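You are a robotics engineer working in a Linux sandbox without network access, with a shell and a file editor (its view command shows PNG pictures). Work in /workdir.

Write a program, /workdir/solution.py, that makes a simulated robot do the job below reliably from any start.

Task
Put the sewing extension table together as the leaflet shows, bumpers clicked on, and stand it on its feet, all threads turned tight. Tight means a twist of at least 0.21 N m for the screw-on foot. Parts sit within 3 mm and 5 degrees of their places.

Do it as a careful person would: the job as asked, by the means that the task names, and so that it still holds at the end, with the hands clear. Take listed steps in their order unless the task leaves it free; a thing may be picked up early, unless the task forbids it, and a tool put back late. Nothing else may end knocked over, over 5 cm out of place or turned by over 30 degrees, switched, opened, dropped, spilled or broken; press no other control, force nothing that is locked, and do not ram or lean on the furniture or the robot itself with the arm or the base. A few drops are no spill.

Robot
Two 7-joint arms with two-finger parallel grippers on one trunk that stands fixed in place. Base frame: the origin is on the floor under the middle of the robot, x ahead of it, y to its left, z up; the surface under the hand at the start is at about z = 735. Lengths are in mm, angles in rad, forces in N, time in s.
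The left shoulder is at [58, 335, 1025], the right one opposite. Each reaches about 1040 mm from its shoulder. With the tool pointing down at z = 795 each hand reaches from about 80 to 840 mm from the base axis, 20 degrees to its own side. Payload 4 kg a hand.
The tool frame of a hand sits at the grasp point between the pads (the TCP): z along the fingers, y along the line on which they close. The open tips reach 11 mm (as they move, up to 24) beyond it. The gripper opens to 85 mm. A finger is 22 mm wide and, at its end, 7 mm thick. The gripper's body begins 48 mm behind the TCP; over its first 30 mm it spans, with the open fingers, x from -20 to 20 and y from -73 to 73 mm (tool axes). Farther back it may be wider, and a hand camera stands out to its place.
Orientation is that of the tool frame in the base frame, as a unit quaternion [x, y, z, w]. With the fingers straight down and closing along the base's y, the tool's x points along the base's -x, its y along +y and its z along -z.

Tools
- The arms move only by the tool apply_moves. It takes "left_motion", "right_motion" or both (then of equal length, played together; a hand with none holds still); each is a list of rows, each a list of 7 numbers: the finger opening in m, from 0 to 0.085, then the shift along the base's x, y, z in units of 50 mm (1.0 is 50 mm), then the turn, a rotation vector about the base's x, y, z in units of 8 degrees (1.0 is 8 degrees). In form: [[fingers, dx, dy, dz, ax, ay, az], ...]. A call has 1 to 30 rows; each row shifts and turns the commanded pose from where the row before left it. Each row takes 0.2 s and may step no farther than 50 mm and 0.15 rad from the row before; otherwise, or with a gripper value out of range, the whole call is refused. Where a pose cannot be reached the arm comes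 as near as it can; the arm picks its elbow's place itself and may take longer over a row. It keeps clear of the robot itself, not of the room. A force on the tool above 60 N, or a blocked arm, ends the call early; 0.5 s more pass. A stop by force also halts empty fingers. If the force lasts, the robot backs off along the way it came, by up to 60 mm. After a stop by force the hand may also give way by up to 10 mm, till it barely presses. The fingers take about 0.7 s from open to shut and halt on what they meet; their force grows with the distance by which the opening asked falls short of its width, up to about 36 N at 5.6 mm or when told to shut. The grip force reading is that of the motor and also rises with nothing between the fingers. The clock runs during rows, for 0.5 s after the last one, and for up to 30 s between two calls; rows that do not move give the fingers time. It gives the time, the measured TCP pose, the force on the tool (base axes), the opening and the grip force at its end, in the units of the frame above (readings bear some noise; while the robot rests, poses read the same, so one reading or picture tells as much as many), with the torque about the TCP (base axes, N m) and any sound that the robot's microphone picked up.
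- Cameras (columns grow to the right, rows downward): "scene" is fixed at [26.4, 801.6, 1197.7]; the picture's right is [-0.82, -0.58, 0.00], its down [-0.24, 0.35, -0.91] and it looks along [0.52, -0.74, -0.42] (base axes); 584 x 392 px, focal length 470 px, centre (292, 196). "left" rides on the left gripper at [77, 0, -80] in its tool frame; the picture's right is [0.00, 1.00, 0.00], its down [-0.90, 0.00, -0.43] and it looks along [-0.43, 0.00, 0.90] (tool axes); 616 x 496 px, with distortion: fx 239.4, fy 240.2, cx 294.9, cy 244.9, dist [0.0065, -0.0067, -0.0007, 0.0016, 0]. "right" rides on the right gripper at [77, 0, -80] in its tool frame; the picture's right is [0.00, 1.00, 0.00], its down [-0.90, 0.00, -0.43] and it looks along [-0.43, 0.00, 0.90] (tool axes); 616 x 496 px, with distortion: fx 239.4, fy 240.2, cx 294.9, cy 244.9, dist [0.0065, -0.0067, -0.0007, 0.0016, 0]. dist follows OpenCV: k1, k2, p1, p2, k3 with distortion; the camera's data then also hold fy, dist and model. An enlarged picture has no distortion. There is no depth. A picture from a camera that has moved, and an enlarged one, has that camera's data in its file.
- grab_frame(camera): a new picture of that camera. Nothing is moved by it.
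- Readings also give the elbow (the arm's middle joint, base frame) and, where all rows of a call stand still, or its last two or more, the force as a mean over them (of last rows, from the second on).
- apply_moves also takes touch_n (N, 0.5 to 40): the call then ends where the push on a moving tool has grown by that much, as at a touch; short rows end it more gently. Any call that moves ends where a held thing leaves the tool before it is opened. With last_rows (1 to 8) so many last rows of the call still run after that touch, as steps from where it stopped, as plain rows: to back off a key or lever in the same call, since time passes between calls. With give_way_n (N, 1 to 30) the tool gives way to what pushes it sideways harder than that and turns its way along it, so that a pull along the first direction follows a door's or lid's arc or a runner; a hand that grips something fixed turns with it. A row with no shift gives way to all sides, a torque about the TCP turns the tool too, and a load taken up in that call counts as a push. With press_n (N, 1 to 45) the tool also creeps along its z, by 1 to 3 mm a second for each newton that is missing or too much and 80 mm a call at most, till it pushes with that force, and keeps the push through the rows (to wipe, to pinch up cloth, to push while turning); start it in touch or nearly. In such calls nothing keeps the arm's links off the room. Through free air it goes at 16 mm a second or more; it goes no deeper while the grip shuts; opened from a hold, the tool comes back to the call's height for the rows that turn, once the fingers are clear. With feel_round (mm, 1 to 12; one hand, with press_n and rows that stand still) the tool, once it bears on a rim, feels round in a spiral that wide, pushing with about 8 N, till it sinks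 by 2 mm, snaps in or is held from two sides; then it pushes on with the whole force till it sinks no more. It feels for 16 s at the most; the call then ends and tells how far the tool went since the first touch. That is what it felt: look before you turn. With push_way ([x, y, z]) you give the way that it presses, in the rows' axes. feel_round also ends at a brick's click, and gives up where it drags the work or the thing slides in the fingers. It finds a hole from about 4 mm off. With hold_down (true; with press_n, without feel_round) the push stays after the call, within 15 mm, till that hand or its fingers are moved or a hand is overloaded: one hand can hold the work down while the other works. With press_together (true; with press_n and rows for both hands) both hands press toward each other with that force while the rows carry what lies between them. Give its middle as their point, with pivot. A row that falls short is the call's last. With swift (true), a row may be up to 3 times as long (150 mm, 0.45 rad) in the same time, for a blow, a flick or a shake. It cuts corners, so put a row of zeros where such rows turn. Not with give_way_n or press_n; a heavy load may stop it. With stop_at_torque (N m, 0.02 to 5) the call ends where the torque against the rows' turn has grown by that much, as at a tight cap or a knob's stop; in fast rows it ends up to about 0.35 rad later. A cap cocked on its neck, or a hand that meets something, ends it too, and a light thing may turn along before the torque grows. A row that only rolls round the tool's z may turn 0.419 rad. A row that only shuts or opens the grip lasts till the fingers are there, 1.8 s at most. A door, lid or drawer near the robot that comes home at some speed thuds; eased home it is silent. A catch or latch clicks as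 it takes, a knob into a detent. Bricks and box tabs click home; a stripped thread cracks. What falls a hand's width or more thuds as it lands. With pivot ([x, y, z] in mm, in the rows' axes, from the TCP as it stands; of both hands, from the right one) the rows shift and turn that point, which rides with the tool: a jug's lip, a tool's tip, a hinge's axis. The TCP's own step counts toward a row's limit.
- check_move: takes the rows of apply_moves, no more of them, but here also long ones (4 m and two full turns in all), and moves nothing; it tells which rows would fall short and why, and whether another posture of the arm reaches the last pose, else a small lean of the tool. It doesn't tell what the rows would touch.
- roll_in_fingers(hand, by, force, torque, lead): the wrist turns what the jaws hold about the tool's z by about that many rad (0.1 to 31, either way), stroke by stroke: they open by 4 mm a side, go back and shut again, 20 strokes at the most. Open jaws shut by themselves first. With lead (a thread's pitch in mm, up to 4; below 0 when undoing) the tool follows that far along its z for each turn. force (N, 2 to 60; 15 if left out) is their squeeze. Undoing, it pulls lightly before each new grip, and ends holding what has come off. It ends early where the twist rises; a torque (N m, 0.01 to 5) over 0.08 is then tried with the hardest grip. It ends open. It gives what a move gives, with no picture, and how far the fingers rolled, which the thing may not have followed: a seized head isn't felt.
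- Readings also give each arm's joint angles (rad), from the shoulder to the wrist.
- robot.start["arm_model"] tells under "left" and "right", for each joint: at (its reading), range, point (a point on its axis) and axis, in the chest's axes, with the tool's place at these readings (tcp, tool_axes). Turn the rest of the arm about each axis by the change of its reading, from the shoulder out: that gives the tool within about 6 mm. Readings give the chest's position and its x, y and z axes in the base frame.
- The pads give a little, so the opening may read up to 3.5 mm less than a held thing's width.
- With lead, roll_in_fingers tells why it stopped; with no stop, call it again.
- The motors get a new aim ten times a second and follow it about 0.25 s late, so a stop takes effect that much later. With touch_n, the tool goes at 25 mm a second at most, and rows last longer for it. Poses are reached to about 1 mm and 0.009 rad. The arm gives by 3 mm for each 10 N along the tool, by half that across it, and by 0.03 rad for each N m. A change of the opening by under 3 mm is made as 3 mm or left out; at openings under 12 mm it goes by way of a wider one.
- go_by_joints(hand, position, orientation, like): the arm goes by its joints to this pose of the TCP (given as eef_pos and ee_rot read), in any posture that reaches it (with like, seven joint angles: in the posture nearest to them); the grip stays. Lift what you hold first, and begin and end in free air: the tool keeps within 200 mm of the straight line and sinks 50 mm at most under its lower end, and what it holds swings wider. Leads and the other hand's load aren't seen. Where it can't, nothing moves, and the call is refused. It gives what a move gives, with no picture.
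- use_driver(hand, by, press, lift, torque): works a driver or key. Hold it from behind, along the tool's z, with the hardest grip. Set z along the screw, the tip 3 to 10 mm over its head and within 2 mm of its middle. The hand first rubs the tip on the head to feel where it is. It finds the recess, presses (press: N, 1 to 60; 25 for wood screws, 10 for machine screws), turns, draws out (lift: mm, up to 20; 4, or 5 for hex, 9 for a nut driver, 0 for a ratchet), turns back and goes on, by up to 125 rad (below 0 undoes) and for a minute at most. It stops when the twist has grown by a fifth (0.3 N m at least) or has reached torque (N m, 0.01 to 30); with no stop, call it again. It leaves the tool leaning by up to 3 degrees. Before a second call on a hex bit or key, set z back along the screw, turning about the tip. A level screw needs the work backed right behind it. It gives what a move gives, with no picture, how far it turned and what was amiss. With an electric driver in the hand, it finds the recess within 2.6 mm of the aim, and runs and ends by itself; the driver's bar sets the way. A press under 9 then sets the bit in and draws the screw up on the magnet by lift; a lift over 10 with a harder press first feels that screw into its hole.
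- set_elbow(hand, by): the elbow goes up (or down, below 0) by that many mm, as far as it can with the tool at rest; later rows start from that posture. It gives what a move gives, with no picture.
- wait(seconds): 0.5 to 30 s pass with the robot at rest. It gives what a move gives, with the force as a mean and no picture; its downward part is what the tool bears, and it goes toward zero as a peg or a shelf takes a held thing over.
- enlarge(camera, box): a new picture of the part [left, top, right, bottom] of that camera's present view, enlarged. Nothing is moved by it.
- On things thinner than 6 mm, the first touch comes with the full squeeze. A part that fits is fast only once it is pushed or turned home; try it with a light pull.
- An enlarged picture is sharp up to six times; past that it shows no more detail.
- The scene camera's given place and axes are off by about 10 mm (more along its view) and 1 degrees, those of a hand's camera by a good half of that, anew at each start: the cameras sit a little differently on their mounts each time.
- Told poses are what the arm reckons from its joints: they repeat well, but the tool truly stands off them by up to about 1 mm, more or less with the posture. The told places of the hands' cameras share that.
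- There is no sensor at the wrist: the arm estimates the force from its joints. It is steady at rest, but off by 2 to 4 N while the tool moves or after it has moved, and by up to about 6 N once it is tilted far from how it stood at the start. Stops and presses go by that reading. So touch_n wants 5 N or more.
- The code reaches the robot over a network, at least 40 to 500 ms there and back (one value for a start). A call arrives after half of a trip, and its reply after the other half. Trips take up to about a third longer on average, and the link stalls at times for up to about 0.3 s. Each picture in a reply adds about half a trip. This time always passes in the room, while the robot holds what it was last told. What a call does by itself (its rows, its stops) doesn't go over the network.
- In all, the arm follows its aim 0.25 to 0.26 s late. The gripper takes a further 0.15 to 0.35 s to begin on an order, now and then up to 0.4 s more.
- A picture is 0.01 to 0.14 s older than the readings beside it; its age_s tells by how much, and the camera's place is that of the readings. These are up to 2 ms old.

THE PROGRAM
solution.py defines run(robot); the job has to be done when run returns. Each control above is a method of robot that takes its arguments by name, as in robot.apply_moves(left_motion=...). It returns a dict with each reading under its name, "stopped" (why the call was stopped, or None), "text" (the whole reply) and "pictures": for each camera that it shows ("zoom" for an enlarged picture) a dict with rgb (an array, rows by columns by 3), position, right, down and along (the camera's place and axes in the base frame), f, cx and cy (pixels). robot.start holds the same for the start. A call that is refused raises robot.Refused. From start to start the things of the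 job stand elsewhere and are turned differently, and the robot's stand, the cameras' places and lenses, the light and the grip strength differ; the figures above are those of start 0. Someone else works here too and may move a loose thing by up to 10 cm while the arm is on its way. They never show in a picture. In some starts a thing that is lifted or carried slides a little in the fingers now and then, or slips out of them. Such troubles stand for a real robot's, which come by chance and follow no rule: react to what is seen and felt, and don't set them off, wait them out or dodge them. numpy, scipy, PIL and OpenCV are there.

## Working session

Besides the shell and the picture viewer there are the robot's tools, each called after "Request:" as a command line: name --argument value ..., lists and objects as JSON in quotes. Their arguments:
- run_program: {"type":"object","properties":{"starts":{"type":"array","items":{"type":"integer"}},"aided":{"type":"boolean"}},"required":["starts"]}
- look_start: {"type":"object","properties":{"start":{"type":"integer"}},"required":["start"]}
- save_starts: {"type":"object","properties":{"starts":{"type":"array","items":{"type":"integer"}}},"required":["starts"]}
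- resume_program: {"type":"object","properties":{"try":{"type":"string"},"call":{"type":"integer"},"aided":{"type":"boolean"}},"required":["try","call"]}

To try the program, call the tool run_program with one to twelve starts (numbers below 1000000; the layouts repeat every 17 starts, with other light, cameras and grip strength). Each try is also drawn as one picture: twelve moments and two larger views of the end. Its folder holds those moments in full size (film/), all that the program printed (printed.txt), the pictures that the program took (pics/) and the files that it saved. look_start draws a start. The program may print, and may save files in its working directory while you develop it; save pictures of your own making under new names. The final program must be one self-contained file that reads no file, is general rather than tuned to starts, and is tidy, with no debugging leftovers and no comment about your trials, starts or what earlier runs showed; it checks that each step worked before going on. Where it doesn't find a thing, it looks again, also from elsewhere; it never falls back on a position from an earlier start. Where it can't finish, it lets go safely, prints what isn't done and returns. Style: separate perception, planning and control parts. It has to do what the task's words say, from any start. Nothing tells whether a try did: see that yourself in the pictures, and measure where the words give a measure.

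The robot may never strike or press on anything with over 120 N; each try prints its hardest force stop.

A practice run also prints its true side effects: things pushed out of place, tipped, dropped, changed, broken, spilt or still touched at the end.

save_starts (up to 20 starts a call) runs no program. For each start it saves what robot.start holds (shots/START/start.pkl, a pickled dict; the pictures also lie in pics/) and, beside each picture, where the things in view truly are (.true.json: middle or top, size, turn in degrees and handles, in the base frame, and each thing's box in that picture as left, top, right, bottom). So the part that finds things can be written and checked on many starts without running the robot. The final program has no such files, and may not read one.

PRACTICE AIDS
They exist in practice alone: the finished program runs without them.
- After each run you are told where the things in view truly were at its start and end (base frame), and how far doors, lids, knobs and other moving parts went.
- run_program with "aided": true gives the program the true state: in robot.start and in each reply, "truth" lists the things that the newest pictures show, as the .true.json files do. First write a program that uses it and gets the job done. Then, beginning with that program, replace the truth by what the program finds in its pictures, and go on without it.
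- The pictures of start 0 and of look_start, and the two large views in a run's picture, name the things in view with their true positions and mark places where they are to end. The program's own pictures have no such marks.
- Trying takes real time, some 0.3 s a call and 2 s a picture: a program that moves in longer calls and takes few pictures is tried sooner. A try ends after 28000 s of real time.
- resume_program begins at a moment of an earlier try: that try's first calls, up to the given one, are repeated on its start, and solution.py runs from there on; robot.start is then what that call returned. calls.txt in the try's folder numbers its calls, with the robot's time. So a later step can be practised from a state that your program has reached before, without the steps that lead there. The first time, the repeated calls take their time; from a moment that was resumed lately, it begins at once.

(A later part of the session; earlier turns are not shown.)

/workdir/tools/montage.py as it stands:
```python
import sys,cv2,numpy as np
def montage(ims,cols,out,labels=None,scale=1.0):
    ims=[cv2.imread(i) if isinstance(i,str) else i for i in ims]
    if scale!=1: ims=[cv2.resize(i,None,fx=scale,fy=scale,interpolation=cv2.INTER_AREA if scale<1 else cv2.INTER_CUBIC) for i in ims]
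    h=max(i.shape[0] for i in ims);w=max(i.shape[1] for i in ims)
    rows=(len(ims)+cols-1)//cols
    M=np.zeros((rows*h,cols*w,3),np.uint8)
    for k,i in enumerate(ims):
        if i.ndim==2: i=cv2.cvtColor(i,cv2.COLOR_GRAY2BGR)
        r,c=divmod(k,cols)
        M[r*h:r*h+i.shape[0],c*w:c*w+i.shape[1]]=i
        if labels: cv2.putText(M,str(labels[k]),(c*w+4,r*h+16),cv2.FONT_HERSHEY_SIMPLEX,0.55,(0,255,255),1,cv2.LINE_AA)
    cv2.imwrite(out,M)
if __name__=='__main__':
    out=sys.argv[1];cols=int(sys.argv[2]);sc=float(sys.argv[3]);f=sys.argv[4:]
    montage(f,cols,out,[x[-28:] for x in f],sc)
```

```bash
cd /workdir && cat dev/src/42_looking.py dev/src/44_handling.py
```

```text
# ======================================================================================
# Control: looking
# ======================================================================================

USUAL_MIDDLE = np.array([455.0, 75.0, LOOKOUT_HEIGHT])


def tour(scene, arm, poses):
    """Pictures from those of the poses that the arm can get to. It ends parked."""
    views = []
    for pose in poses:
        try:
            travel(scene, arm, pose)
        except Setback:
            continue
        views.append(arm.look())
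    park(scene, arm)
    return views


def survey(scene, arms, middle):
    """Pictures of the whole work area."""
    for arm in arms:
        park(scene, arm)
    return [view for arm in arms for view in tour(scene, arm, survey_poses(arm, middle))]


def measure_workplace(scene, arms, middle):
    """Finds the board, the top, the leaflet and the parts, and calibrates both hand cameras on the top."""
    views = survey(scene, arms, middle)
    board, top = find_board(views), find_top(views, BENCH_HEIGHT + BOARD_THICKNESS + PLATE)
    if min(board.match, top.match) < 0.05 or np.any(abs(board.pose.take(top.pose.p)[:2]) > WORK_AREA):
        raise Setback("the board and the top were not found")
    scene.board, scene.top = board.pose, top.pose
    scene.leaflet = leaflet_room(leaflet_pose(scene.board, 205, 0))
    tops, near_views = [], []
    for arm in arms:
        near = tour(scene, arm, calibration_poses(scene, arm))
        fit = calibrate(arm.camera, scene.top, near + [view for view in views if view.camera is arm.camera])
        if fit.match < 0.7:
            arm.camera.error = Pose()
            raise Setback(f"the {arm.side} camera could not be calibrated")
        tops.append(fit.pose)
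        near_views += near
    for view in views + near_views:
        view.channels.clear()
    scene.top = Pose(np.mean([top.p for top in tops], axis=0), axes(Z, tops[-1].x))
    board = fit_shape(BOARD_SHAPE, scene.board.at_height(scene.top.p[2] - PLATE), views, (14, 8, 4, 3), ON_A_FLOOR)
    note("board", board)
    if board.match < 0.25:
        raise Setback("the board was not found")
    scene.board = board.pose
    scene.leaflet = find_leaflet(scene.board, views + near_views) or scene.leaflet
    list_loose_parts(scene, views)


def find_workplace(scene, arms):
    for shift in ((0, 0, 0), (50, 90, 30), (-40, -90, 30), (0, 0, 60)):
        try:
            return measure_workplace(scene, arms, USUAL_MIDDLE + shift)
        except Setback as setback:
            print(f"Looking again: {setback}.")
    raise GaveUp("the workplace was not made out")


def look_round(scene, arms):
    """Finds the top and the loose parts anew, from places that differ a little each time."""
    scene.surveys += 1
    height = max(LOOKOUT_HEIGHT, scene.clear_height() + 70)
    middle = scene.board.at_height(height).p + 25 * heading(2.4 * scene.surveys) - 15 * X
    views = survey(scene, arms, middle)
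    if not track_top(scene, views):
        raise Setback("the top was not found")
    list_loose_parts(scene, views)
    for seat in scene.seats:
        if not seat.filled and scene.missing(seat.kind):
            seat.filled = is_seated(scene, seat, views)


def track_top(scene, views, screens=(), leeway=5.0):
    """Brings the top's pose up to date. Given several views, it searches for a top that is not where it was."""
    screens = list(screens) + [solid for part in scene.loose for solid in part.solids()]
    top = locate_top(scene, scene.top, views, screens, leeway)
    if top is None and len(views) > 1:
        top = search_top(scene, views, screens)
    if top is not None:
        if is_on_its_face(top):
            scene.relevel(top.p[2] - PLATE - scene.board.p[2])
        scene.top = top
    return top is not None


def load_solids(arm, view):
    return placed(arm.load.part.kind.solids, view.tool @ arm.load.grip.part) if arm.load else []


def sight_top(scene, arm):
    """Measures the top from where the hand is and, if too little of it shows, also from farther up."""
    views, last, here = [arm.look()], scene.top, arm.pose
    if not track_top(scene, views, load_solids(arm, views[0])):
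        arm.move(here.shifted(90 * Z))
        views.append(arm.look())
        arm.move(here)
        if not track_top(scene, views, load_solids(arm, views[0]) + load_solids(arm, views[1])):
            raise Setback("the top is not in sight")
    if length(scene.top.put(TOP_SHAPE.points) - last.put(TOP_SHAPE.points)).max() > 15:
        raise Setback("the top has moved")
    return views[0]


def glance_at_top(scene, arm):
    """Refines the top's pose from close by, as far as its edges show. Gives the tool's pose at that moment."""
    view = arm.look()
    track_top(scene, [view], load_solids(arm, view), leeway=0.5)
    return view.tool


def inspect(scene, transfer):
    """Measures a loose part from close by, with the hand that is to take it."""
    arm, part = transfer.arm, transfer.part
    poses, views = plan_lookouts(scene, transfer), []
    if poses is None:
        raise Setback(f"the {part.kind.name} cannot be looked at")
    travel(scene, arm, poses[0])
    for pose in poses:
        if pose is not poses[0] and arm.move(pose):
            raise Setback(f"the {arm.side} hand was stopped on its way")
        views.append(arm.look() if part.kind is BRACE else arm.look(part.pose.p, 45))
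    pose = examine(scene, part, views)
    if pose is None:
        scene.blanks.append(part.pose.p)
        scene.loose.remove(part)
        raise Setback(f"the {part.kind.name} is not where it was")
    sunk = gap(scene.surfaces(), pose.put(part.kind.skin))
    if abs(sunk) < 3:
        scene.relevel(sunk)
    part.pose = pose


def check_seat(scene, arm, seat):
    """Whether a part shows on its seat, from where the hand is or from beside that."""
    views = []
    for shift in (0, 50):
        if shift:
            arm.shift(shift * unit(level(scene.top.p - scene.top.put(seat.pose.p))))
        view = sight_top(scene, arm)
        views.append(view if seat.kind is BRACE else arm.look(scene.top.put(seat.pose.p), 40))
        if is_seated(scene, seat, views):
            return True
    return False
# ======================================================================================
# Control: handling parts
# ======================================================================================

HOVER = 5.0         # between a part and the tip of its stud or pin, while it is lined up
LINED_UP = 0.6      # how far it may then be off to the side
MOST_SLIDE = {BUMPER: 1.5, BRACE: 3.0, LEG: 1.5, FOOT: 1.8}
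PROBES = np.vstack([np.zeros(3), 0.7 * circle(4), 1.5 * circle(7)])
IN_HAND = (3, 0.3, 3, 0.003, 0.1, 0.003)


def go_above(scene, arm, tool):
    above = carry_pose(scene, tool, arm.skin())
    now = arm.pose
    if length(above.p - now.p) > 40 or length(turn_of(above.R @ now.R.T)) > 0.3:
        travel(scene, arm, above)
    elif arm.move(above):
        raise Setback(f"the {arm.side} hand was stopped on its way")


def descend(arm, tool, gentle=6.0):
    """Goes down to a pose, feeling its way, the last of it slowly. Gives how far above it the tool ends."""
    now = arm.pose
    turning = tool.shifted(Z * min(gentle, max(now.p[2] - tool.p[2], 0)))
    arm.play(arm.rows(now, turning, pace=20) + arm.rows(turning, tool, pace=1.6), touch_n=TOUCH)
    return arm.pose.p[2] - tool.p[2]


def look_at_load(arm):
    """The held part's pose in the tool frame, as the hand's camera shows it."""
    part = arm.load.grip.part
    view = arm.look() if arm.load.part.kind is BRACE else arm.look(arm.pose.put(part.p), 34)
    fit = locate_load(arm.load.part.kind, part, view, IN_HAND)
    note("in hand", fit)
    return fit.pose


def holds(arm):
    return abs(arm.opening - arm.load.grip.width + 1) < 4


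def let_go(scene, arm, opening):
    arm.set_fingers(opening)
    if arm.load:
        scene.held.remove(arm.load.part.kind)
    arm.load = None


def take(scene, transfer):
    arm, part, grip = transfer.arm, transfer.part, transfer.grip
    arm.set_fingers(grip.opening)
    go_above(scene, arm, grip.tool)
    if descend(arm, grip.tool, gentle=3) > 1.5:
        raise Setback(f"the fingers met something on their way to the {part.kind.name}")
    missed_by = arm.look().tool.take(grip.tool.p)
    grip.part = grip.part.shifted(missed_by * (1, 0, 1))
    arm.set_fingers(0)
    arm.load = transfer
    scene.loose.remove(part)
    scene.held.append(part.kind)
    note("taken", missed_by, arm.opening)
    if not holds(arm):
        let_go(scene, arm, grip.opening)
        raise Setback(f"the fingers missed the {part.kind.name}")
    transfer.first_sight = look_at_load(arm)
    rise(scene, arm)


def check_load(arm):
    """Makes sure that the part is still in the fingers. One that has slid is no longer fitted directly."""
    transfer = arm.load
    kind = transfer.part.kind
    if not holds(arm):
        raise Setback(f"the {kind.name} slipped out of the fingers")
    if transfer.direct:
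        slide = apparent_shift(kind, arm.camera, transfer.first_sight, look_at_load(arm))
        note("slide", slide)
        if slide > MOST_SLIDE[kind]:
            transfer.direct = False
            raise Setback(f"the {kind.name} slid in the fingers")


def set_down(scene, arm):
    transfer = arm.load
    kind, tool = transfer.part.kind, plan_setting_down(scene, transfer)
    if tool is None:
        raise Setback(f"no room to set the {kind.name} down")
    transfer.direct = False
    go_above(scene, arm, tool)
    check_load(arm)
    if descend(arm, tool.shifted(-4 * Z), gentle=12) > 20:
        raise Setback(f"the {kind.name} met something on its way down")
    pose = tool @ transfer.grip.part
    let_go(scene, arm, transfer.grip.opening)
    if kind.reversible and abs(pose.z[2]) > 0.9:
        pose = Pose(pose.p, axes(Z, pose.x))
    scene.loose.append(Part(kind, pose))
    rise(scene, arm)


def line_up(scene, arm, facing):
    """Brings the held part just above the tip of its stud or pin. Gives the tool's pose at the seat."""
    seat, grip = arm.load.seat, arm.load.grip
    lift = (seat.approach + HOVER) * Z
    if descend(arm, seated_tool(scene, seat, scene.top.R @ facing, grip.part).shifted(lift), gentle=0) > 2:
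        raise Setback(f"the {seat.kind.name} met something above its seat")
    points = grip.part.put(seat.kind.skin)
    for _ in range(4):
        tool = glance_at_top(scene, arm)
        seated = seated_tool(scene, seat, scene.top.R @ facing, grip.part)
        miss = length(level(seated.put(points) - tool.put(points))).max()
        note("line up", miss, seated.p + lift - tool.p)
        if miss < LINED_UP:
            break
        arm.play(arm.rows(tool, seated.at_height(tool.p[2])))
    return seated


def lower(arm, height, pace, touch):
    """Goes straight down to a height, or till it touches."""
    arm.play(arm.rows(arm.pose, arm.pose.at_height(height), pace), touch_n=touch)
    return arm.pose.p[2]


def find_mouth(arm, seat, seated):
    """Feels round the aim till the held part sinks on to its stud or pin. Gives whether it did."""
    mouth = seated.shifted(seat.approach * Z)
    sinks = min(3.5, seat.approach - seat.kind.drive - 3)
    for count, probe in enumerate(PROBES):
        if count:
            arm.move(arm.pose.at_height(mouth.p[2] + 3))
            arm.move(mouth.shifted(probe + 3 * Z))
        depth = mouth.p[2] - lower(arm, mouth.p[2] - 6, 1.5, TOUCH)
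        note("probe", probe, depth, arm.pose.p - mouth.p)
        if depth > sinks:
            return True
    return False


def slip_on(arm, seat, seated):
    """Lowers the held part on to its seat, as far as it goes without being driven. Gives whether it got there."""
    if not find_mouth(arm, seat, seated):
        return False
    if seat.kind is FOOT:
        return True
    for touch in (TOUCH, 2 * TOUCH):
        if arm.pose.p[2] > seated.p[2] + 6:
            lower(arm, seated.p[2] + 3, 20, touch)
        if arm.pose.p[2] < seated.p[2] + 6 and lower(arm, seated.p[2] - 2, 1.3, touch) < seated.p[2] + seat.kind.drive + 2:
            return True
    return False


def mount(scene, arm):
    """Puts the held part on its seat, and makes sure that it sits there."""
    transfer = arm.load
    seat, tool = transfer.seat, plan_mounting(scene, transfer)
    if tool is None:
        transfer.direct = False
        raise Setback(f"the {arm.side} hand cannot put the {seat.kind.name} on its seat")
    facing = (tool @ transfer.grip.part).x @ scene.top.R
    go_above(scene, arm, tool)
    sight_top(scene, arm)
    seated = line_up(scene, arm, facing)
    check_load(arm)
    arm.link.sounds.clear()
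    if not (slip_on(arm, seat, seated) and holds(arm)):
        raise Setback(f"the {seat.kind.name} did not go on")
    note("slip on", arm.pose.p - seated.p, arm.reading("ft_force"))
    if seat.kind is FOOT:
        start_thread(scene, arm, seat)
    let_go(scene, arm, transfer.grip.opening)
    seat.filled = True
    if seat.kind is BUMPER:
        click_on(scene, arm, seat)
    rise(scene, arm)
    if not check_seat(scene, arm, seat):
        seat.filled = seat.home = False
        raise Setback(f"the {seat.kind.name} does not show on its seat")


def has_clicked(arm):
    return any("snap" in sound or "click" in sound for sound in arm.link.sounds)


def click_on(scene, arm, seat):
    """Presses the bumper under the hand with the shut fingers, harder each time, till it clicks."""
    tool = arm.pose.at_height(scene.top.p[2] + BUMPER.height + tip_reach(0))
    if not has_clicked(arm):
        arm.move(tool.shifted((BUMPER.drive + 6) * Z))
        arm.set_fingers(0)
        descend(arm, tool.shifted(-3 * Z), gentle=12)
    for force in (25, 35, 45):
        if not has_clicked(arm):
            arm.play([arm.row()] * 10, press_n=force)
            note("press", force, arm.pose.p - tool.p, arm.reading("ft_force"))
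    if not has_clicked(arm):
        arm.shift(-20 * Z, pace=2)
        note("shove", arm.pose.p - tool.p, arm.reading("ft_force"))
    seat.home = has_clicked(arm)
```

```bash
cd /workdir && cat dev/src/46_screwing.py dev/src/48_turning.py dev/src/50_job.py dev/hooks.py; cat dev/build.py dev/lg.sh dev/ed.py dev/fake.py dev/runs.py
```

```text
# ======================================================================================
# Control: screwing
# ======================================================================================

FREE_TURN = 26.0        # a foot turns at least this far before it bears on its leg
MOST_TURN = 60.0
STOP_TWIST, TIGHT_TWIST, LEAST_TWIST = 0.3, 0.38, 0.28


def roll(arm, angle, step=ROLL_STEP, **options):
    """Rolls the tool clockwise, following the thread. Gives how far it went and whether it was stopped."""
    count, start = int(np.ceil(abs(angle) / step)), arm.pose
    row = arm.row(-Z * PITCH * angle / count / (2 * np.pi), -Z * angle / count)
    done = 0.0
    for first in range(0, count, 18):
        rows = [row] * min(18, count - first)
        stopped = arm.play(rows, **options)
        done, start = done + turn_of(arm.pose.R @ start.R.T) @ -Z, arm.pose
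        if stopped:
            return done, True
    return done, False


def twist(arm):
    """The twist that the resting tool puts on what it holds, as the arm estimates it."""
    arm.link.call("wait", seconds=0.5)
    return float(arm.reading("torque")[2])


def start_thread(scene, arm, seat):
    """Turns the foot that rests on its stud until the thread holds it."""
    stroke = free_roll(Berths(scene, arm), arm.pose, ROLLING_OPENING)
    arm.shift(-1.5 * Z)
    before = arm.pose.p[2]
    seat.turned, _ = roll(arm, stroke, stop_at_torque=STOP_TWIST)
    note("start thread", seat.turned, arm.pose.p[2] - before, arm.reading("ft_force"))


def reach_foot(scene, arm, seat, facing, opening):
    """Brings the open fingers down round a foot."""
    arm.set_fingers(FOOT.width + 2 * SLACKS[0])
    go_above(scene, arm, over_foot(scene, seat, scene.top.R @ facing))
    sight_top(scene, arm)
    if descend(arm, over_foot(scene, seat, scene.top.R @ facing), gentle=0) > 2:
        raise Setback("the fingers met something on their way to a foot")
    tool = glance_at_top(scene, arm)
    arm.play(arm.rows(tool, over_foot(scene, seat, scene.top.R @ facing)))
    arm.set_fingers(opening)


def wind_up(arm, idle):
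    """Turns a foot on in small steps while its twist is short of tight. Gives the twist at the end."""
    twists = [twist(arm) - idle]
    while twists[-1] < TIGHT_TWIST and len(twists) < 8:
        roll(arm, 0.05)
        twists.append(twist(arm) - idle)
    note("wind up", np.array(twists), idle)
    return twists[-1]


def stroke_foot(arm, seat, stroke):
    """One stroke on a foot, and back. Gives whether the foot became tight."""
    arm.set_fingers(0)
    if abs(arm.opening - FOOT.width) > 3:
        raise Setback("the fingers missed the foot")
    idle, start = twist(arm), arm.pose
    turned, tight, end = 0.0, False, stroke - 0.4
    while turned < end - 0.1 and not tight:
        fast = min(FREE_TURN - seat.turned - turned, end - turned)
        angle, step = (fast, ROLL_STEP) if fast > 0.3 else (end - turned, 0.07)
        done, stopped = roll(arm, angle, step, stop_at_torque=STOP_TWIST)
        turned += done
        if stopped:
            before = arm.pose
            tight = wind_up(arm, idle) > LEAST_TWIST
            turned += turn_of(arm.pose.R @ before.R.T) @ -Z
    seat.turned += turned
    loaded = twist(arm)
    arm.set_fingers(ROLLING_OPENING)
    note("stroke", seat.turned, tight, loaded - idle, loaded - twist(arm), arm.pose.p - start.p, arm.reading("ft_force"))
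    if not tight:
        roll(arm, -turned)
        arm.move(start)
    return tight


def screw_home(scene, arms, seat):
    plan = plan_screwing(scene, arms, seat)
    if plan is None:
        raise GaveUp("the hands cannot both reach the top to screw a foot on")
    arm, holder = plan.arm, plan.arm.other
    for each in arms:
        park(scene, each)
    reach_foot(scene, holder, plan.held, plan.held_facing, CAGE_OPENING)
    reach_foot(scene, arm, seat, plan.facing, ROLLING_OPENING)
    while not seat.home:
        if seat.turned > MOST_TURN:
            raise GaveUp("a foot turns without getting tight")
        seat.home = stroke_foot(arm, seat, plan.stroke)
    for each in (holder, arm):
        each.set_fingers(FOOT.width + 2 * SLACKS[0])
        rise(scene, each)
    if not check_seat(scene, arm, seat):
        note("FOOT CHECK FAILED")
# ======================================================================================
# Control: turning the table over
# ======================================================================================

def follow(arm, tools):
    """Takes the tool through a row of poses. Gives the reason if it was stopped."""
    return arm.play([row for start, end in zip(tools, tools[1:]) for row in arm.rows(start, end)])


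def take_hold(scene, haul):
    arm, tool = haul.arm, haul.tools()[0]
    park(scene, arm.other)
    rise(scene, arm)
    arm.set_fingers(haul.opening)
    go_above(scene, arm, backed_off(tool))
    arm.move(backed_off(tool))
    arm.move(backed_off(tool, 4), pace=20, touch_n=1.5 * TOUCH)
    if length(arm.pose.p - backed_off(tool, 4).p) < 3:
        arm.move(tool, pace=1.6, touch_n=1.5 * TOUCH)
    note("at hold", tool.take(arm.pose.p), arm.reading("ft_force"))
    if length(arm.pose.p - tool.p) < 3:
        arm.set_fingers(0)
        if abs(arm.opening - haul.width + 1) < 4:
            return
    leave_hold(scene, haul)
    raise Setback("the fingers did not get hold of the table")


def leave_hold(scene, haul):
    arm = haul.arm
    arm.set_fingers(haul.opening)
    arm.move(backed_off(arm.pose), pace=15)
    rise(scene, arm)


def turn_over(scene, arms):
    """Does the next haul toward standing the table on its feet, and looks where that has left it."""
    haul = plan_haul(scene, arms)
    if haul is None:
        raise Setback("no way was found to turn the table over")
    arm, tools = haul.arm, haul.tools()
    note("haul", arm.side, haul.tool, haul.path[0], haul.path[-1])
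    take_hold(scene, haul)
    stopped = follow(arm, tools)
    note("hauled", tools[-1].take(arm.pose.p), turn_of(arm.pose.R @ tools[-1].R.T) / DEG, arm.opening, arm.reading("ft_force"), arm.reading("torque"), arm.joints)
    scene.top = haul.path[-1]
    if stopped and abs(arm.opening - haul.width + 1) < 4:
        reached = int(np.argmin([length(tool.p - arm.pose.p) for tool in tools]))
        follow(arm, [arm.pose] + tools[reached::-1])
        scene.top = haul.path[0]
    elif stopped:
        scene.top = max(haul.path[0], haul.path[-1], key=lambda top: top.p[2] * (not is_on_its_feet(top)))
    leave_hold(scene, haul)
    if stopped:
        raise Setback(f"the {arm.side} hand was stopped while it moved the table: {stopped}")
    look_round(scene, arms)
# ======================================================================================
# The job
# ======================================================================================

MOST_SETBACKS, MOST_STEPS = 25, 90


def fetch(scene, arms, kind):
    """Takes up the next part of a kind."""
    transfer = plan_next(scene, arms, kind)
    if transfer is None:
        raise Setback(f"no {kind.name} was found that a hand can take")
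    arm = transfer.arm
    park(scene, arm.other)
    rise(scene, arm)
    arm.set_fingers(transfer.grip.opening)
    inspect(scene, transfer)
    seats = [transfer.seat] + [seat for seat in scene.open_seats(kind) if seat is not transfer.seat]
    transfer = plan_for(scene, arms, transfer.part, seats)
    if transfer is not None and transfer.arm is arm:
        take(scene, transfer)


def next_step(scene, arms):
    """Does the next thing that the leaflet asks for. Gives whether there was one."""
    for arm in arms:
        if arm.load:
            park(scene, arm.other)
            (mount if arm.load.direct and arm.load.failures < 2 else set_down)(scene, arm)
            return True
    for kind in KINDS:
        if scene.open_seats(kind):
            fetch(scene, arms, kind)
            return True
    for seat in scene.seats:
        if seat.kind is FOOT and not seat.home:
            screw_home(scene, arms, seat)
            return True
    if not is_on_its_feet(scene.top):
        turn_over(scene, arms)
        return True
    return False


def back_off(scene, arms):
    """Frees the hands of everything but a part that they carry, and lifts them clear."""
    arms[0].link.call("wait", seconds=1.5)
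    for arm in arms:
        if arm.load and holds(arm):
            arm.load.failures += 1
        else:
            let_go(scene, arm, max(arm.opening + 8, 40))
        rise(scene, arm)


def finish(scene, arms):
    setbacks, stale = 0, False
    for _ in range(MOST_STEPS):
        try:
            if stale and all(arm.load is None or arm.load.failures % 3 == 0 for arm in arms):
                look_round(scene, arms)
                stale = False
            checkpoint(scene, arms)
            if not next_step(scene, arms):
                return
        except Setback as setback:
            print(f"Trying again: {setback}.")
            setbacks, stale = setbacks + 1, True
            if setbacks > MOST_SETBACKS:
                raise GaveUp(f"too many setbacks, the last being that {setback}") from None
            back_off(scene, arms)
    raise GaveUp("it took too many steps")


def run(robot):
    scene, arms = Scene(), make_arms(robot)
    try:
        find_workplace(scene, arms)
        finish(scene, arms)
    except (GaveUp, Setback) as reason:
        print(f"Not done: {reason}.")
# ---- development hooks (never in the final file)
import pickle, time as _time, os as _os, sys as _sys, json as _json, traceback as _tb
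np.set_printoptions(precision=2, suppress=True, linewidth=220)
_D = dict(link=None, calls=0, views=[], ck=0, t0=_time.time())
def _fmt(x):
    if isinstance(x, Fit): return f'<{x.pose.p} tilt {turn_of(axes(x.pose.z*np.sign(x.pose.z[2]),X))[:2]/DEG} m{x.match:.2f} c{x.contrast:.1f} n{x.count} d{x.doubt:.2f}>'
    if isinstance(x, Pose): return f'P{x.p} z{x.z} yaw {np.arctan2(x.x[1],x.x[0])/DEG:.2f}'
    if isinstance(x, (float, np.floating)): return f'{x:.2f}'
    return str(x)
def note(*a):
    t = _D['link'].readings.get('t', 0) if _D['link'] else 0
    with open('log.txt', 'a') as f: f.write(f"{_time.time()-_D['t0']:5.0f} {t:6.1f} c{_D['calls']} v{len(_D['views'])} " + ' '.join(map(_fmt, a)) + '\n')
_print = print
def print(*a): note('PRINT', *a); _print(f"c{_D['calls']}", *a)
_call = Link.call
def _hcall(self, name, **k):
    _D['link'] = self
    _D['calls'] += 1
    r = _call(self, name, **k)
    if r.get('stopped'): note('  stopped', name, r['stopped'][:110])
    tx = r.get('text', '')
    for line in tx.split('\n'):
        if 'heard' in line or 'short' in line: note('  text', line[:200])
    return r
Link.call = _hcall
_look = Arm.look
def _hlook(self, *a):
    v = _look(self, *a); c = self.camera
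    _os.makedirs('views', exist_ok=True)
    pickle.dump(dict(rgb=cv2.imencode('.jpg', v.rgb, [cv2.IMWRITE_JPEG_QUALITY, 97, cv2.IMWRITE_JPEG_SAMPLING_FACTOR, cv2.IMWRITE_JPEG_SAMPLING_FACTOR_444])[1], lens=vars(v.lens), told=(v.told.p, v.told.R), opening=v.opening, side=self.side,
                     other=(v.other_hand[0].p, v.other_hand[0].R, v.other_hand[1]), cam=((c.mount.p, c.mount.R), (c.error.p, c.error.R), c.white), by=_sys._getframe(1).f_code.co_name,
                     load=self.load and (self.load.part.kind.name, self.load.grip.part.p, self.load.grip.part.R)), open(f"views/{len(_D['views'])}.pkl", 'wb'))
    _D['views'].append(0)
    return v
Arm.look = _hlook
class _P(pickle.Pickler):
    def persistent_id(s, o):
        if isinstance(o, Kind): return 'K' + o.name
        if isinstance(o, Link): return 'L'
        if isinstance(o, type) and globals().get(o.__name__) is o: return 'C' + o.__name__
class _U(pickle.Unpickler):
    def persistent_load(s, i):
        if i == 'L': return _D['link']
        return globals()[i[1:]] if i[0] == 'C' else {k.name: k for k in KINDS}[i[1:]]
def checkpoint(scene, arms):
    _os.makedirs('ck', exist_ok=True)
    _P(open(f"ck/{_D['calls']}.pkl", 'wb')).dump((scene, arms, {k: v for k, v in _D["link"].readings.items() if k != "pictures"}))
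    note('CHECKPOINT', ''.join('x' if s.home else 'o' if s.filled else '.' for s in scene.seats))
def _wrap(name, show):
    f = globals()[name]
    def g(*a, **k):
        r = f(*a, **k); note(name, *show(r, *a)); return r
    globals()[name] = g
def _tr(t): return ['None'] if t is None else [t.arm.side, t.part.kind.name, t.part.pose, 'direct' if t.direct else 'shift', t.seat.pose.p, 'tool', t.grip.tool, f'slack {t.grip.slack}']
_wrap('plan_next', lambda r, *a: _tr(r))
_wrap('examine', lambda r, s, p, v: [r, 'moved', None if r is None else r.p - p.pose.p])
_wrap('closed_end', lambda r, *a: [r])
_wrap('calibrate', lambda r, c, *a: [r, c.error.p, turn_of(c.error.R) / DEG])
_wrap('list_loose_parts', lambda r, s, v: [f'{p.kind.name}{p.pose.p.round()}' for p in s.loose])
_wrap('find_leaflet', lambda r, *a: [r and r.pose, r and r.half])
MOST_SETBACKS = 8
_run = run
def run(robot):
    try:
        if 'arm_model' in robot.start and not robot.start.get('t'): return _run(robot)
        cfg = _json.load(open('/workdir/dev/resume.json'))
        _D['link'] = Link(robot); _D['calls'] = cfg['call']
        scene, arms, _ = _U(open(f"/workdir/runs/{cfg['try']}/ck/{cfg['call']}.pkl", 'rb')).load()
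        if cfg.get('do'): exec(open(cfg['do']).read(), globals(), dict(scene=scene, arms=arms, robot=robot)); return
        try: finish(scene, arms)
        except (GaveUp, Setback) as e: print('Not done:', e)
    except Exception:
        note(_tb.format_exc()); raise
    finally: note('END')
"""build.py [devmodule...]  -> solution.py (with the named dev modules appended)"""
import sys,glob,os
def source(extra=()):
    files=sorted(glob.glob('/workdir/dev/src/*.py'))+[f'/workdir/dev/{e}.py' for e in extra]
    return '\n\n\n'.join(open(f).read().strip('\n') for f in files)+'\n'
def load(extra=()):
    import types
    src=source(extra); open('/tmp/sol_dev.py','w').write(src)
    m=types.ModuleType('solution'); m.__file__='/tmp/sol_dev.py'; sys.modules['solution']=m
    exec(compile(src,'/tmp/sol_dev.py','exec'),m.__dict__); return m
if __name__=='__main__':
    src=source(sys.argv[1:]); compile(src,'solution.py','exec'); open('/workdir/solution.py','w').write(src); print(len(src.split('\n')),'lines')
#!/bin/bash
# lg.sh try from to [grep]: log lines of calls from..to, shortened
awk -v a=$2 -v b=$3 '{c=substr($3,2)+0; if ($3 ~ /^c[0-9]/ && c>=a && c<=b) print}' /workdir/runs/$1/log.txt | grep -E "${4:-.}" | sed -E 's/^ *[0-9]+ +//; s/ tilt / /; s/ +/ /g; s/\[ /[/g; s/ \]/]/g; s/z\[0\. 0\. 1\.\] //; s/stopped apply_moves stopped in row/stop row/; s/: the force on the tool changed.*/ touch/' | cut -c1-${W:-150}
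def sub(f,a,b,n=1):
    p='/workdir/dev/src/'+f; s=open(p).read(); assert s.count(a)>=1,(f,a); open(p,'w').write(s.replace(a,b,n))
def redef(f,name,new):
    """replace a top-level def/class (with its decorators)"""
    import ast
    p='/workdir/dev/src/'+f; s=open(p).read(); L=s.split('\n')
    n=[x for x in ast.parse(s).body if getattr(x,'name',None)==name][0]
    a=min([n.lineno]+[d.lineno for d in n.decorator_list])-1; b=n.end_lineno
    new=new.strip('\n').split('\n') if new else []
    open(p,'w').write('\n'.join(L[:a]+new+L[b+(0 if new else 2):]))
"""offline scenes from the saved truth"""
import sys,pickle,time; sys.path.insert(0,'/workdir/dev')
from data import *
from truth import truth
class FakeRobot:
    def __init__(s,st): s.start=pickle.load(open(f'/workdir/shots/{st}/start.pkl','rb'))
def set_joints(arm,q):
    p=arm.chain.forward(q)[0]; r=arm.link.readings
    r[arm.side+'_joint angles']=list(q); r[arm.side+'_eef_pos']=list(p.p); r[arm.side+'_ee_rot']=list(Rotation.from_matrix(p.R).as_quat())
def fake(st):
    arms=make_arms(FakeRobot(st)); scene=Scene(); T=truth(st)
    for t in T:
        c=np.array(t['centre'],float); yw=t['yaw']*DEG
        if 'board' in t['name']: scene.board=Pose((*c[:2],744),turn(Z*(yw+np.pi/2)))
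        elif 'table top' in t['name']: scene.top=Pose((*c[:2],749.5),turn(Z*yw))
    for t in T:
        c=np.array(t['centre'],float); yw=t['yaw']*DEG
        for k in KINDS:
            if t['name'].endswith(k.name):
                pose=Pose(c,turn(Z*yw))
                tl=t['tilt']*DEG
                if tl>2*DEG:
                    l=scene.board.take(c); out=scene.board.R@(np.sign(l[0])*X if 170-abs(l[0])<400-abs(l[1]) else np.sign(l[1])*Y)
                    if t['tilt']>85: pose=pose.turned(tl*pose.x)
                    elif k is BRACE:
                        best=None
                        for r in np.arange(-16,17,1.):
                            for q in np.arange(-4,4.1,.25):
                                P=pose.turned(r*DEG*pose.x).turned(q*DEG*pose.y); g=abs(gap(scene.surfaces(),P.put(k.skin)))+abs(angle_between(P.z,Z)-tl)/DEG*.3
                                if best is None or g<best[0]: best=(g,P)
                        pose=best[1]
                    else: pose=pose.turned(tl*np.cross(Z,out))
                pose=pose.shifted(-Z*gap(scene.surfaces(),pose.put(k.skin)))
                p=Part(k,pose); p.truth=t; scene.loose.append(p)
    L=[t for t in T if 'leaflet' in t['name']]
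    if L:
        yw=(L[0]['yaw']+90)*DEG; c=np.array(L[0]['centre'])-96.5*heading(yw); c[2]=735
        scene.leaflet=leaflet_room(Pose(c,turn(yw*Z)@turn(LEAFLET_LEAN*Y)),-220,220)
    else: scene.leaflet=leaflet_room(leaflet_pose(scene.board,250,0),-300,300)
    for a in arms: set_joints(a,a.chain.reach(park_pose(a)))
    return scene,arms
"""loading views and checkpoints of a try"""
import sys,os; sys.path.insert(0,'/workdir/dev')
from data import *
def rview(t,n,cams=None):
    o=pickle.load(open(f'/workdir/runs/{t}/views/{n}.pkl','rb'))
    if cams is not None and o['side'] in cams: c=cams[o['side']]
    else:
        c=Camera.__new__(Camera); c.mount=Pose(*o['cam'][0]); c.error=Pose(*o['cam'][1]); c.white=o['cam'][2]
        if cams is not None: cams[o['side']]=c
    v=mkview(o,c); v.side=o['side']; v.by=o['by']; v.load=o['load']; return v
def nviews(t): return len(glob.glob(f'/workdir/runs/{t}/views/*.pkl'))
class _L: readings=None
class U(pickle.Unpickler):
    def persistent_load(s,i):
        if i=='L': return _L
        return getattr(S,i[1:]) if i[0]=='C' else {k.name:k for k in KINDS}[i[1:]]
def cks(t): return sorted(int(os.path.basename(f)[:-4]) for f in glob.glob(f'/workdir/runs/{t}/ck/*.pkl'))
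def ck(t,call):
    n=max(c for c in cks(t) if c<=call); r=U(open(f'/workdir/runs/{t}/ck/{n}.pkl','rb')).load()
    if len(r)>2: _L.readings=r[2]
    return r[:2]
def show(t,ns,out,cols=3,scale=1.0):
    vs=[rview(t,n) for n in ns]; montage([bgr(v) for v in vs],cols,f'/workdir/view/{out}.png',[f'{n} {v.side} {v.by}' for n,v in zip(ns,vs)],scale)
if __name__=='__main__':
    show(sys.argv[1],[int(x) for x in sys.argv[4:]],'v',int(sys.argv[2]),float(sys.argv[3]))
```

```bash
cd /workdir && ls /tmp/*.py; cat /tmp/flip.py /tmp/flip2.py /tmp/flip3.py; cat dev/data.py; ls runs
```

```text
/tmp/cl.py
/tmp/d1.py
/tmp/d2.py
/tmp/d3.py
/tmp/d4.py
/tmp/e2.py
/tmp/ex.py
/tmp/flip.py
/tmp/flip2.py
/tmp/flip3.py
/tmp/lf.py
/tmp/plan.py
/tmp/sol_dev.py
/tmp/surv.py
/tmp/t.py
/tmp/t2.py
import sys; sys.path.insert(0,'/workdir/dev')
from fake import *
S.note=lambda *a: print('   ',*a)
print([(g.p.round(),round(np.degrees(np.arcsin(-g.z[2])))) for g in leg_grips(1)][:14:2])
for st in map(int,sys.argv[1:]):
    scene,arms=fake(st); scene.loose=[]
    if scene.board.x[0]<0: scene.board=scene.board.turned(np.pi*Z)
    for s in scene.seats: s.filled=s.home=True
    print('==',st,scene.board.p,scene.top.p,round(yaw(scene.top)))
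    for i in range(6):
        if is_on_its_feet(scene.top): break
        t=time.time(); h=plan_haul(scene,arms)
        if h is None: print('  NONE'); break
        print('  ',h.arm.side,h.width,(h.path[0]@h.tool).p.round(),'slope',round(np.degrees(np.arcsin(-h.tool.z[2]))),'cam',(h.path[0]@h.tool).x.round(1),'->',scene.board.take(h.path[-1].p).round(),round(yaw(h.path[-1])),round(angle_between(h.path[-1].z,Z)/DEG),f'cost {haul_cost(scene,h):.1f} {time.time()-t:.1f}s')
        scene.top=h.path[-1]
import sys; sys.path.insert(0,'/workdir/dev')
from fake import *
import inspect as I
src=I.getsource(S.haul_cost).replace("> 0.8):\n            return np.inf","> 0.8):\n            return f'ik{len(postures)}/{len(way)}'").replace("if room < 8:\n            return np.inf","if room < 8:\n            return f'room{len(postures)}/{len(way)} {gap(walls,hand):.0f} {arm_gap(arm,joints,parked):.0f} {gap(scene.ground(),hand):.0f} {gap(walls[:-1],bones,200)-52:.0f} {gap(placed(TOP_SOLIDS, top),bones,200)-52:.0f}'")
g=dict(vars(S)); exec(src,g); hc=g['haul_cost']
scene,arms=fake(int(sys.argv[1])); scene.loose=[]
if scene.board.x[0]<0: scene.board=scene.board.turned(np.pi*Z)
top=scene.board@Pose((0,float(sys.argv[2]),PLATE)); way=top.y
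p1=rolled(top,way,SIDE_LEAN); p2=rolled(p1[-1],way,np.pi-SIDE_LEAN)
for path,sg in ((p1,1),(p2,-1)):
  for g,w in corner_grips(-1):
    if -g.z[2]*sg>0: print(g.p.round(),round(np.degrees(np.arcsin(-g.z[2]))),round(g.x[2],1),[hc(scene,Haul(a,g,w,path)) for a in arms])
exec(open('/tmp/flip2.py').read().split('scene,arms=')[0])
for st in map(int,sys.argv[1:]):
  scene,arms=fake(st); scene.loose=[]
  if scene.board.x[0]<0: scene.board=scene.board.turned(np.pi*Z)
  print('==',st,scene.board.p[:2],'shoulder',arms[0].chain.shoulder)
  for y in (-160,-100,-40,20):
    top=scene.board@Pose((0,y,PLATE)); way=top.y
    p1=rolled(top,way,SIDE_LEAN); p2=rolled(p1[-1],way,np.pi-SIDE_LEAN); out=[]
    for path,sg in ((p1,1),(p2,-1)):
      r=[]
      for g,w in corner_grips(-1):
        if -g.z[2]*sg>0:
          for a in arms:
            c=hc(scene,Haul(a,g,w,path))
            if not isinstance(c,str): r.append((round(float(c),1),a.side[0]+('n' if g.p[0]<0 else 'f')+str(round(np.degrees(np.arcsin(-g.z[2]))))))
      out.append(f'{len(r)}: '+' '.join(f'{n}:{c}' for c,n in sorted(r)[:3]))
    print('  ',y,has_room(scene,p1+p2),is_on_board(scene,p2[-1],12),' | '.join(out))
import sys,pickle,time,glob; sys.path.insert(0,'/workdir/dev'); sys.path.insert(0,'/workdir/tools')
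import build; S=build.load(); globals().update({k:v for k,v in vars(S).items() if not k.startswith('__')})
from montage import montage
np.set_printoptions(precision=2,suppress=True,linewidth=200)
def mkview(o,cam):
    v=View.__new__(View); v.rgb=cv2.imdecode(o['rgb'],1); v.lens=Lens.__new__(Lens); vars(v.lens).update(o['lens']); v.camera=cam
    v.told=Pose(*o['told']); v.opening=o['opening']; v.other_hand=(Pose(*o['other'][:2]),o['other'][2]); v.channels={}; return v
def load(st):
    f=sorted(glob.glob(f'/workdir/runs/*_start{st}/data.pkl'))[-1]; d=pickle.load(open(f,'rb')); cams={}
    for s in ('left','right'):
        c=cams[s]=Camera.__new__(Camera); c.mount=Pose(*d['mount'][s]); c.error=Pose(); c.white=np.ones(3,'f4')
    d['cams']=cams
    d['survey']=[mkview(v,cams[s]) for s,v in d['survey']]
    d['calib']=[[mkview(v,cams[s]) for v in vs] for s,vs in d['calib']]
    d['close']=[(k,p,[mkview(v,cams[s]) for v in vs]) for s,k,p,vs in d['close']]
    return d
def bgr(v): return np.ascontiguousarray(v.rgb[...,::-1])
def tr(d,name): return [t for t in d['truth'] if t['name'].endswith(name)]
def yaw(p): return np.degrees(np.arctan2(p.x[1],p.x[0]))
def sh(f): return f'{f.pose.p} z {f.pose.z} m {f.match:.2f} c {f.contrast:.1f} n {f.count} d {f.doubt:.2f}'
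def prep(st):
    d=load(st); b=find_board(d['survey']); top=find_top(d['survey'],749.5); tops=[]
    for s,c in d['cams'].items(): tops.append(calibrate(c,top.pose,[g[0] for g in d['calib'] if g[0].camera is c]+[v for v in d['survey'] if v.camera is c]).pose)
    for v in d['survey']+[v for g in d['calib'] for v in g]: v.channels={}
    d['tops']=tops
    scene=Scene(); scene.top=fit_shape(TOP_SHAPE,top.pose,d['survey'],(8,4,2),ON_A_FLOOR).pose
    f=fit_shape(BOARD_SHAPE,b.pose,d['survey'],(14,8,4,3),ON_A_FLOOR); scene.board=f.pose; d['bfit']=f
    return d,scene
def draw(v,shape,pose,im=None,col=(0,255,255)):
    im=bgr(v) if im is None else im
    P=pose.put(shape.edges(pose.take(v.pose.p))[0])
    for u in v.project(P): cv2.circle(im,tuple(int(round(x*4)) for x in np.clip(u,-999,9999)),3,col,-1,cv2.LINE_AA,2)
    return im
002_start4
003_start4
004_start4
005_start4
006_start4
007_start4
008_start4
009_start4
010_start106
010_start21
010_start38
010_start55
010_start72
010_start89
011_start0
011_start13
011_start6
011_start9
012_start0
012_start13
012_start4
012_start9
013_start0
013_start13
013_start4
013_start9
```

View /workdir/start0/pics/000_scene.png

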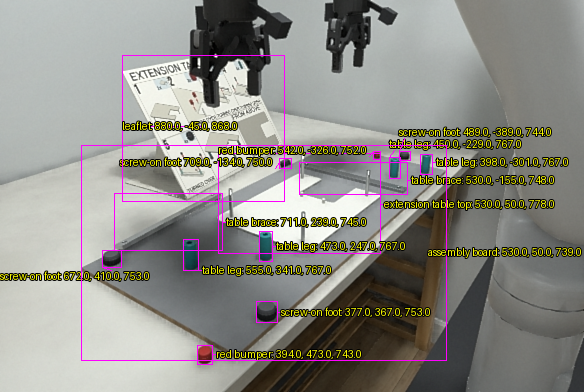

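```bash
cd /workdir && for t in 0 4 13 9; do echo == $t; grep -n -E "PRINT" runs/013_start$t/log.txt | cut -c1-150; done; cat /tmp/t2.py | head -40
```

```text
== 0
27:  125  178.5 c90 v39 PRINT Trying again: the bumper did not go on.
84:  299  343.9 c205 v82 PRINT Trying again: the brace slid in the fingers.
200:  555  643.0 c414 v168 PRINT Trying again: the top is not in sight.
205:  563  650.6 c421 v170 PRINT Trying again: the top is not in sight.
241:  713  809.1 c498 v199 PRINT Trying again: the top is not in sight.
246:  722  817.3 c505 v201 PRINT Trying again: the top is not in sight.
262:  801  921.5 c556 v220 PRINT Trying again: the top is not in sight.
267:  810  930.7 c563 v222 PRINT Trying again: the top is not in sight.
283:  888 1040.2 c614 v241 PRINT Trying again: the top is not in sight.
284:  888 1040.2 c614 v241 PRINT Not done: too many setbacks, the last being that the top is not in sight.
== 4
42:  194  253.0 c117 v47 PRINT Trying again: the bumper did not go on.
65:  304  364.0 c179 v70 PRINT Trying again: the top has moved.
70:  311  372.1 c186 v72 PRINT Trying again: the top has moved.
93:  388  474.2 c247 v96 PRINT Trying again: the brace slid in the fingers.
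116:  465  577.9 c305 v119 PRINT Trying again: the brace slid in the fingers.
139:  539  678.4 c365 v143 PRINT Trying again: the brace slid in the fingers.
162:  619  788.8 c427 v167 PRINT Trying again: the brace slid in the fingers.
185:  700  894.6 c489 v191 PRINT Trying again: the brace slid in the fingers.
197:  772  993.7 c537 v209 PRINT Trying again: the top has moved.
198:  772  993.7 c537 v209 PRINT Not done: too many setbacks, the last being that the top has moved.
== 13
91:  338  385.2 c202 v74 PRINT Trying again: the bumper did not go on.
102:  358  398.4 c213 v78 PRINT Trying again: the bumper did not go on.
138:  485  536.0 c295 v108 PRINT Trying again: the brace slid in the fingers.
154:  548  618.8 c345 v127 PRINT Trying again: the brace slid in the fingers.
273:  801  902.2 c549 v212 PRINT Trying again: the top is not in sight.
278:  810  911.3 c556 v214 PRINT Trying again: the top is not in sight.
294:  884 1011.7 c604 v232 PRINT Trying again: the top is not in sight.
299:  893 1020.1 c611 v234 PRINT Trying again: the top is not in sight.
315:  975 1125.7 c660 v252 PRINT Trying again: the top is not in sight.
316:  975 1125.7 c660 v252 PRINT Not done: too many setbacks, the last being that the top is not in sight.
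== 9
84:  305  383.0 c180 v72 PRINT Trying again: the brace slid in the fingers.
191:  589  730.4 c383 v151 PRINT Trying again: the leg slipped out of the fingers.
213:  660  820.5 c439 v174 PRINT Trying again: the leg did not go on.
228:  680  837.8 c455 v180 PRINT Trying again: the leg did not go on.
305:  944 1106.6 c599 v235 PRINT Trying again: the foot slid in the fingers.
345: 1092 1268.3 c684 v267 PRINT Trying again: the top is not in sight.
350: 1103 1279.1 c691 v269 PRINT Trying again: the top is not in sight.
366: 1169 1370.7 c741 v288 PRINT Trying again: the top is not in sight.
371: 1178 1380.2 c748 v290 PRINT Trying again: the top is not in sight.
372: 1178 1380.2 c748 v290 PRINT Not done: too many setbacks, the last being that the top is not in sight.
import sys; sys.path.insert(0,'/workdir/dev')
from data import *
for st in (13,0,9,6):
    d,scene=prep(st); print(st,[(p.p,round(yaw(p),2)) for p in d['tops']],[(c.error.p,np.degrees(turn_of(c.error.R))) for c in d['cams'].values()])
```

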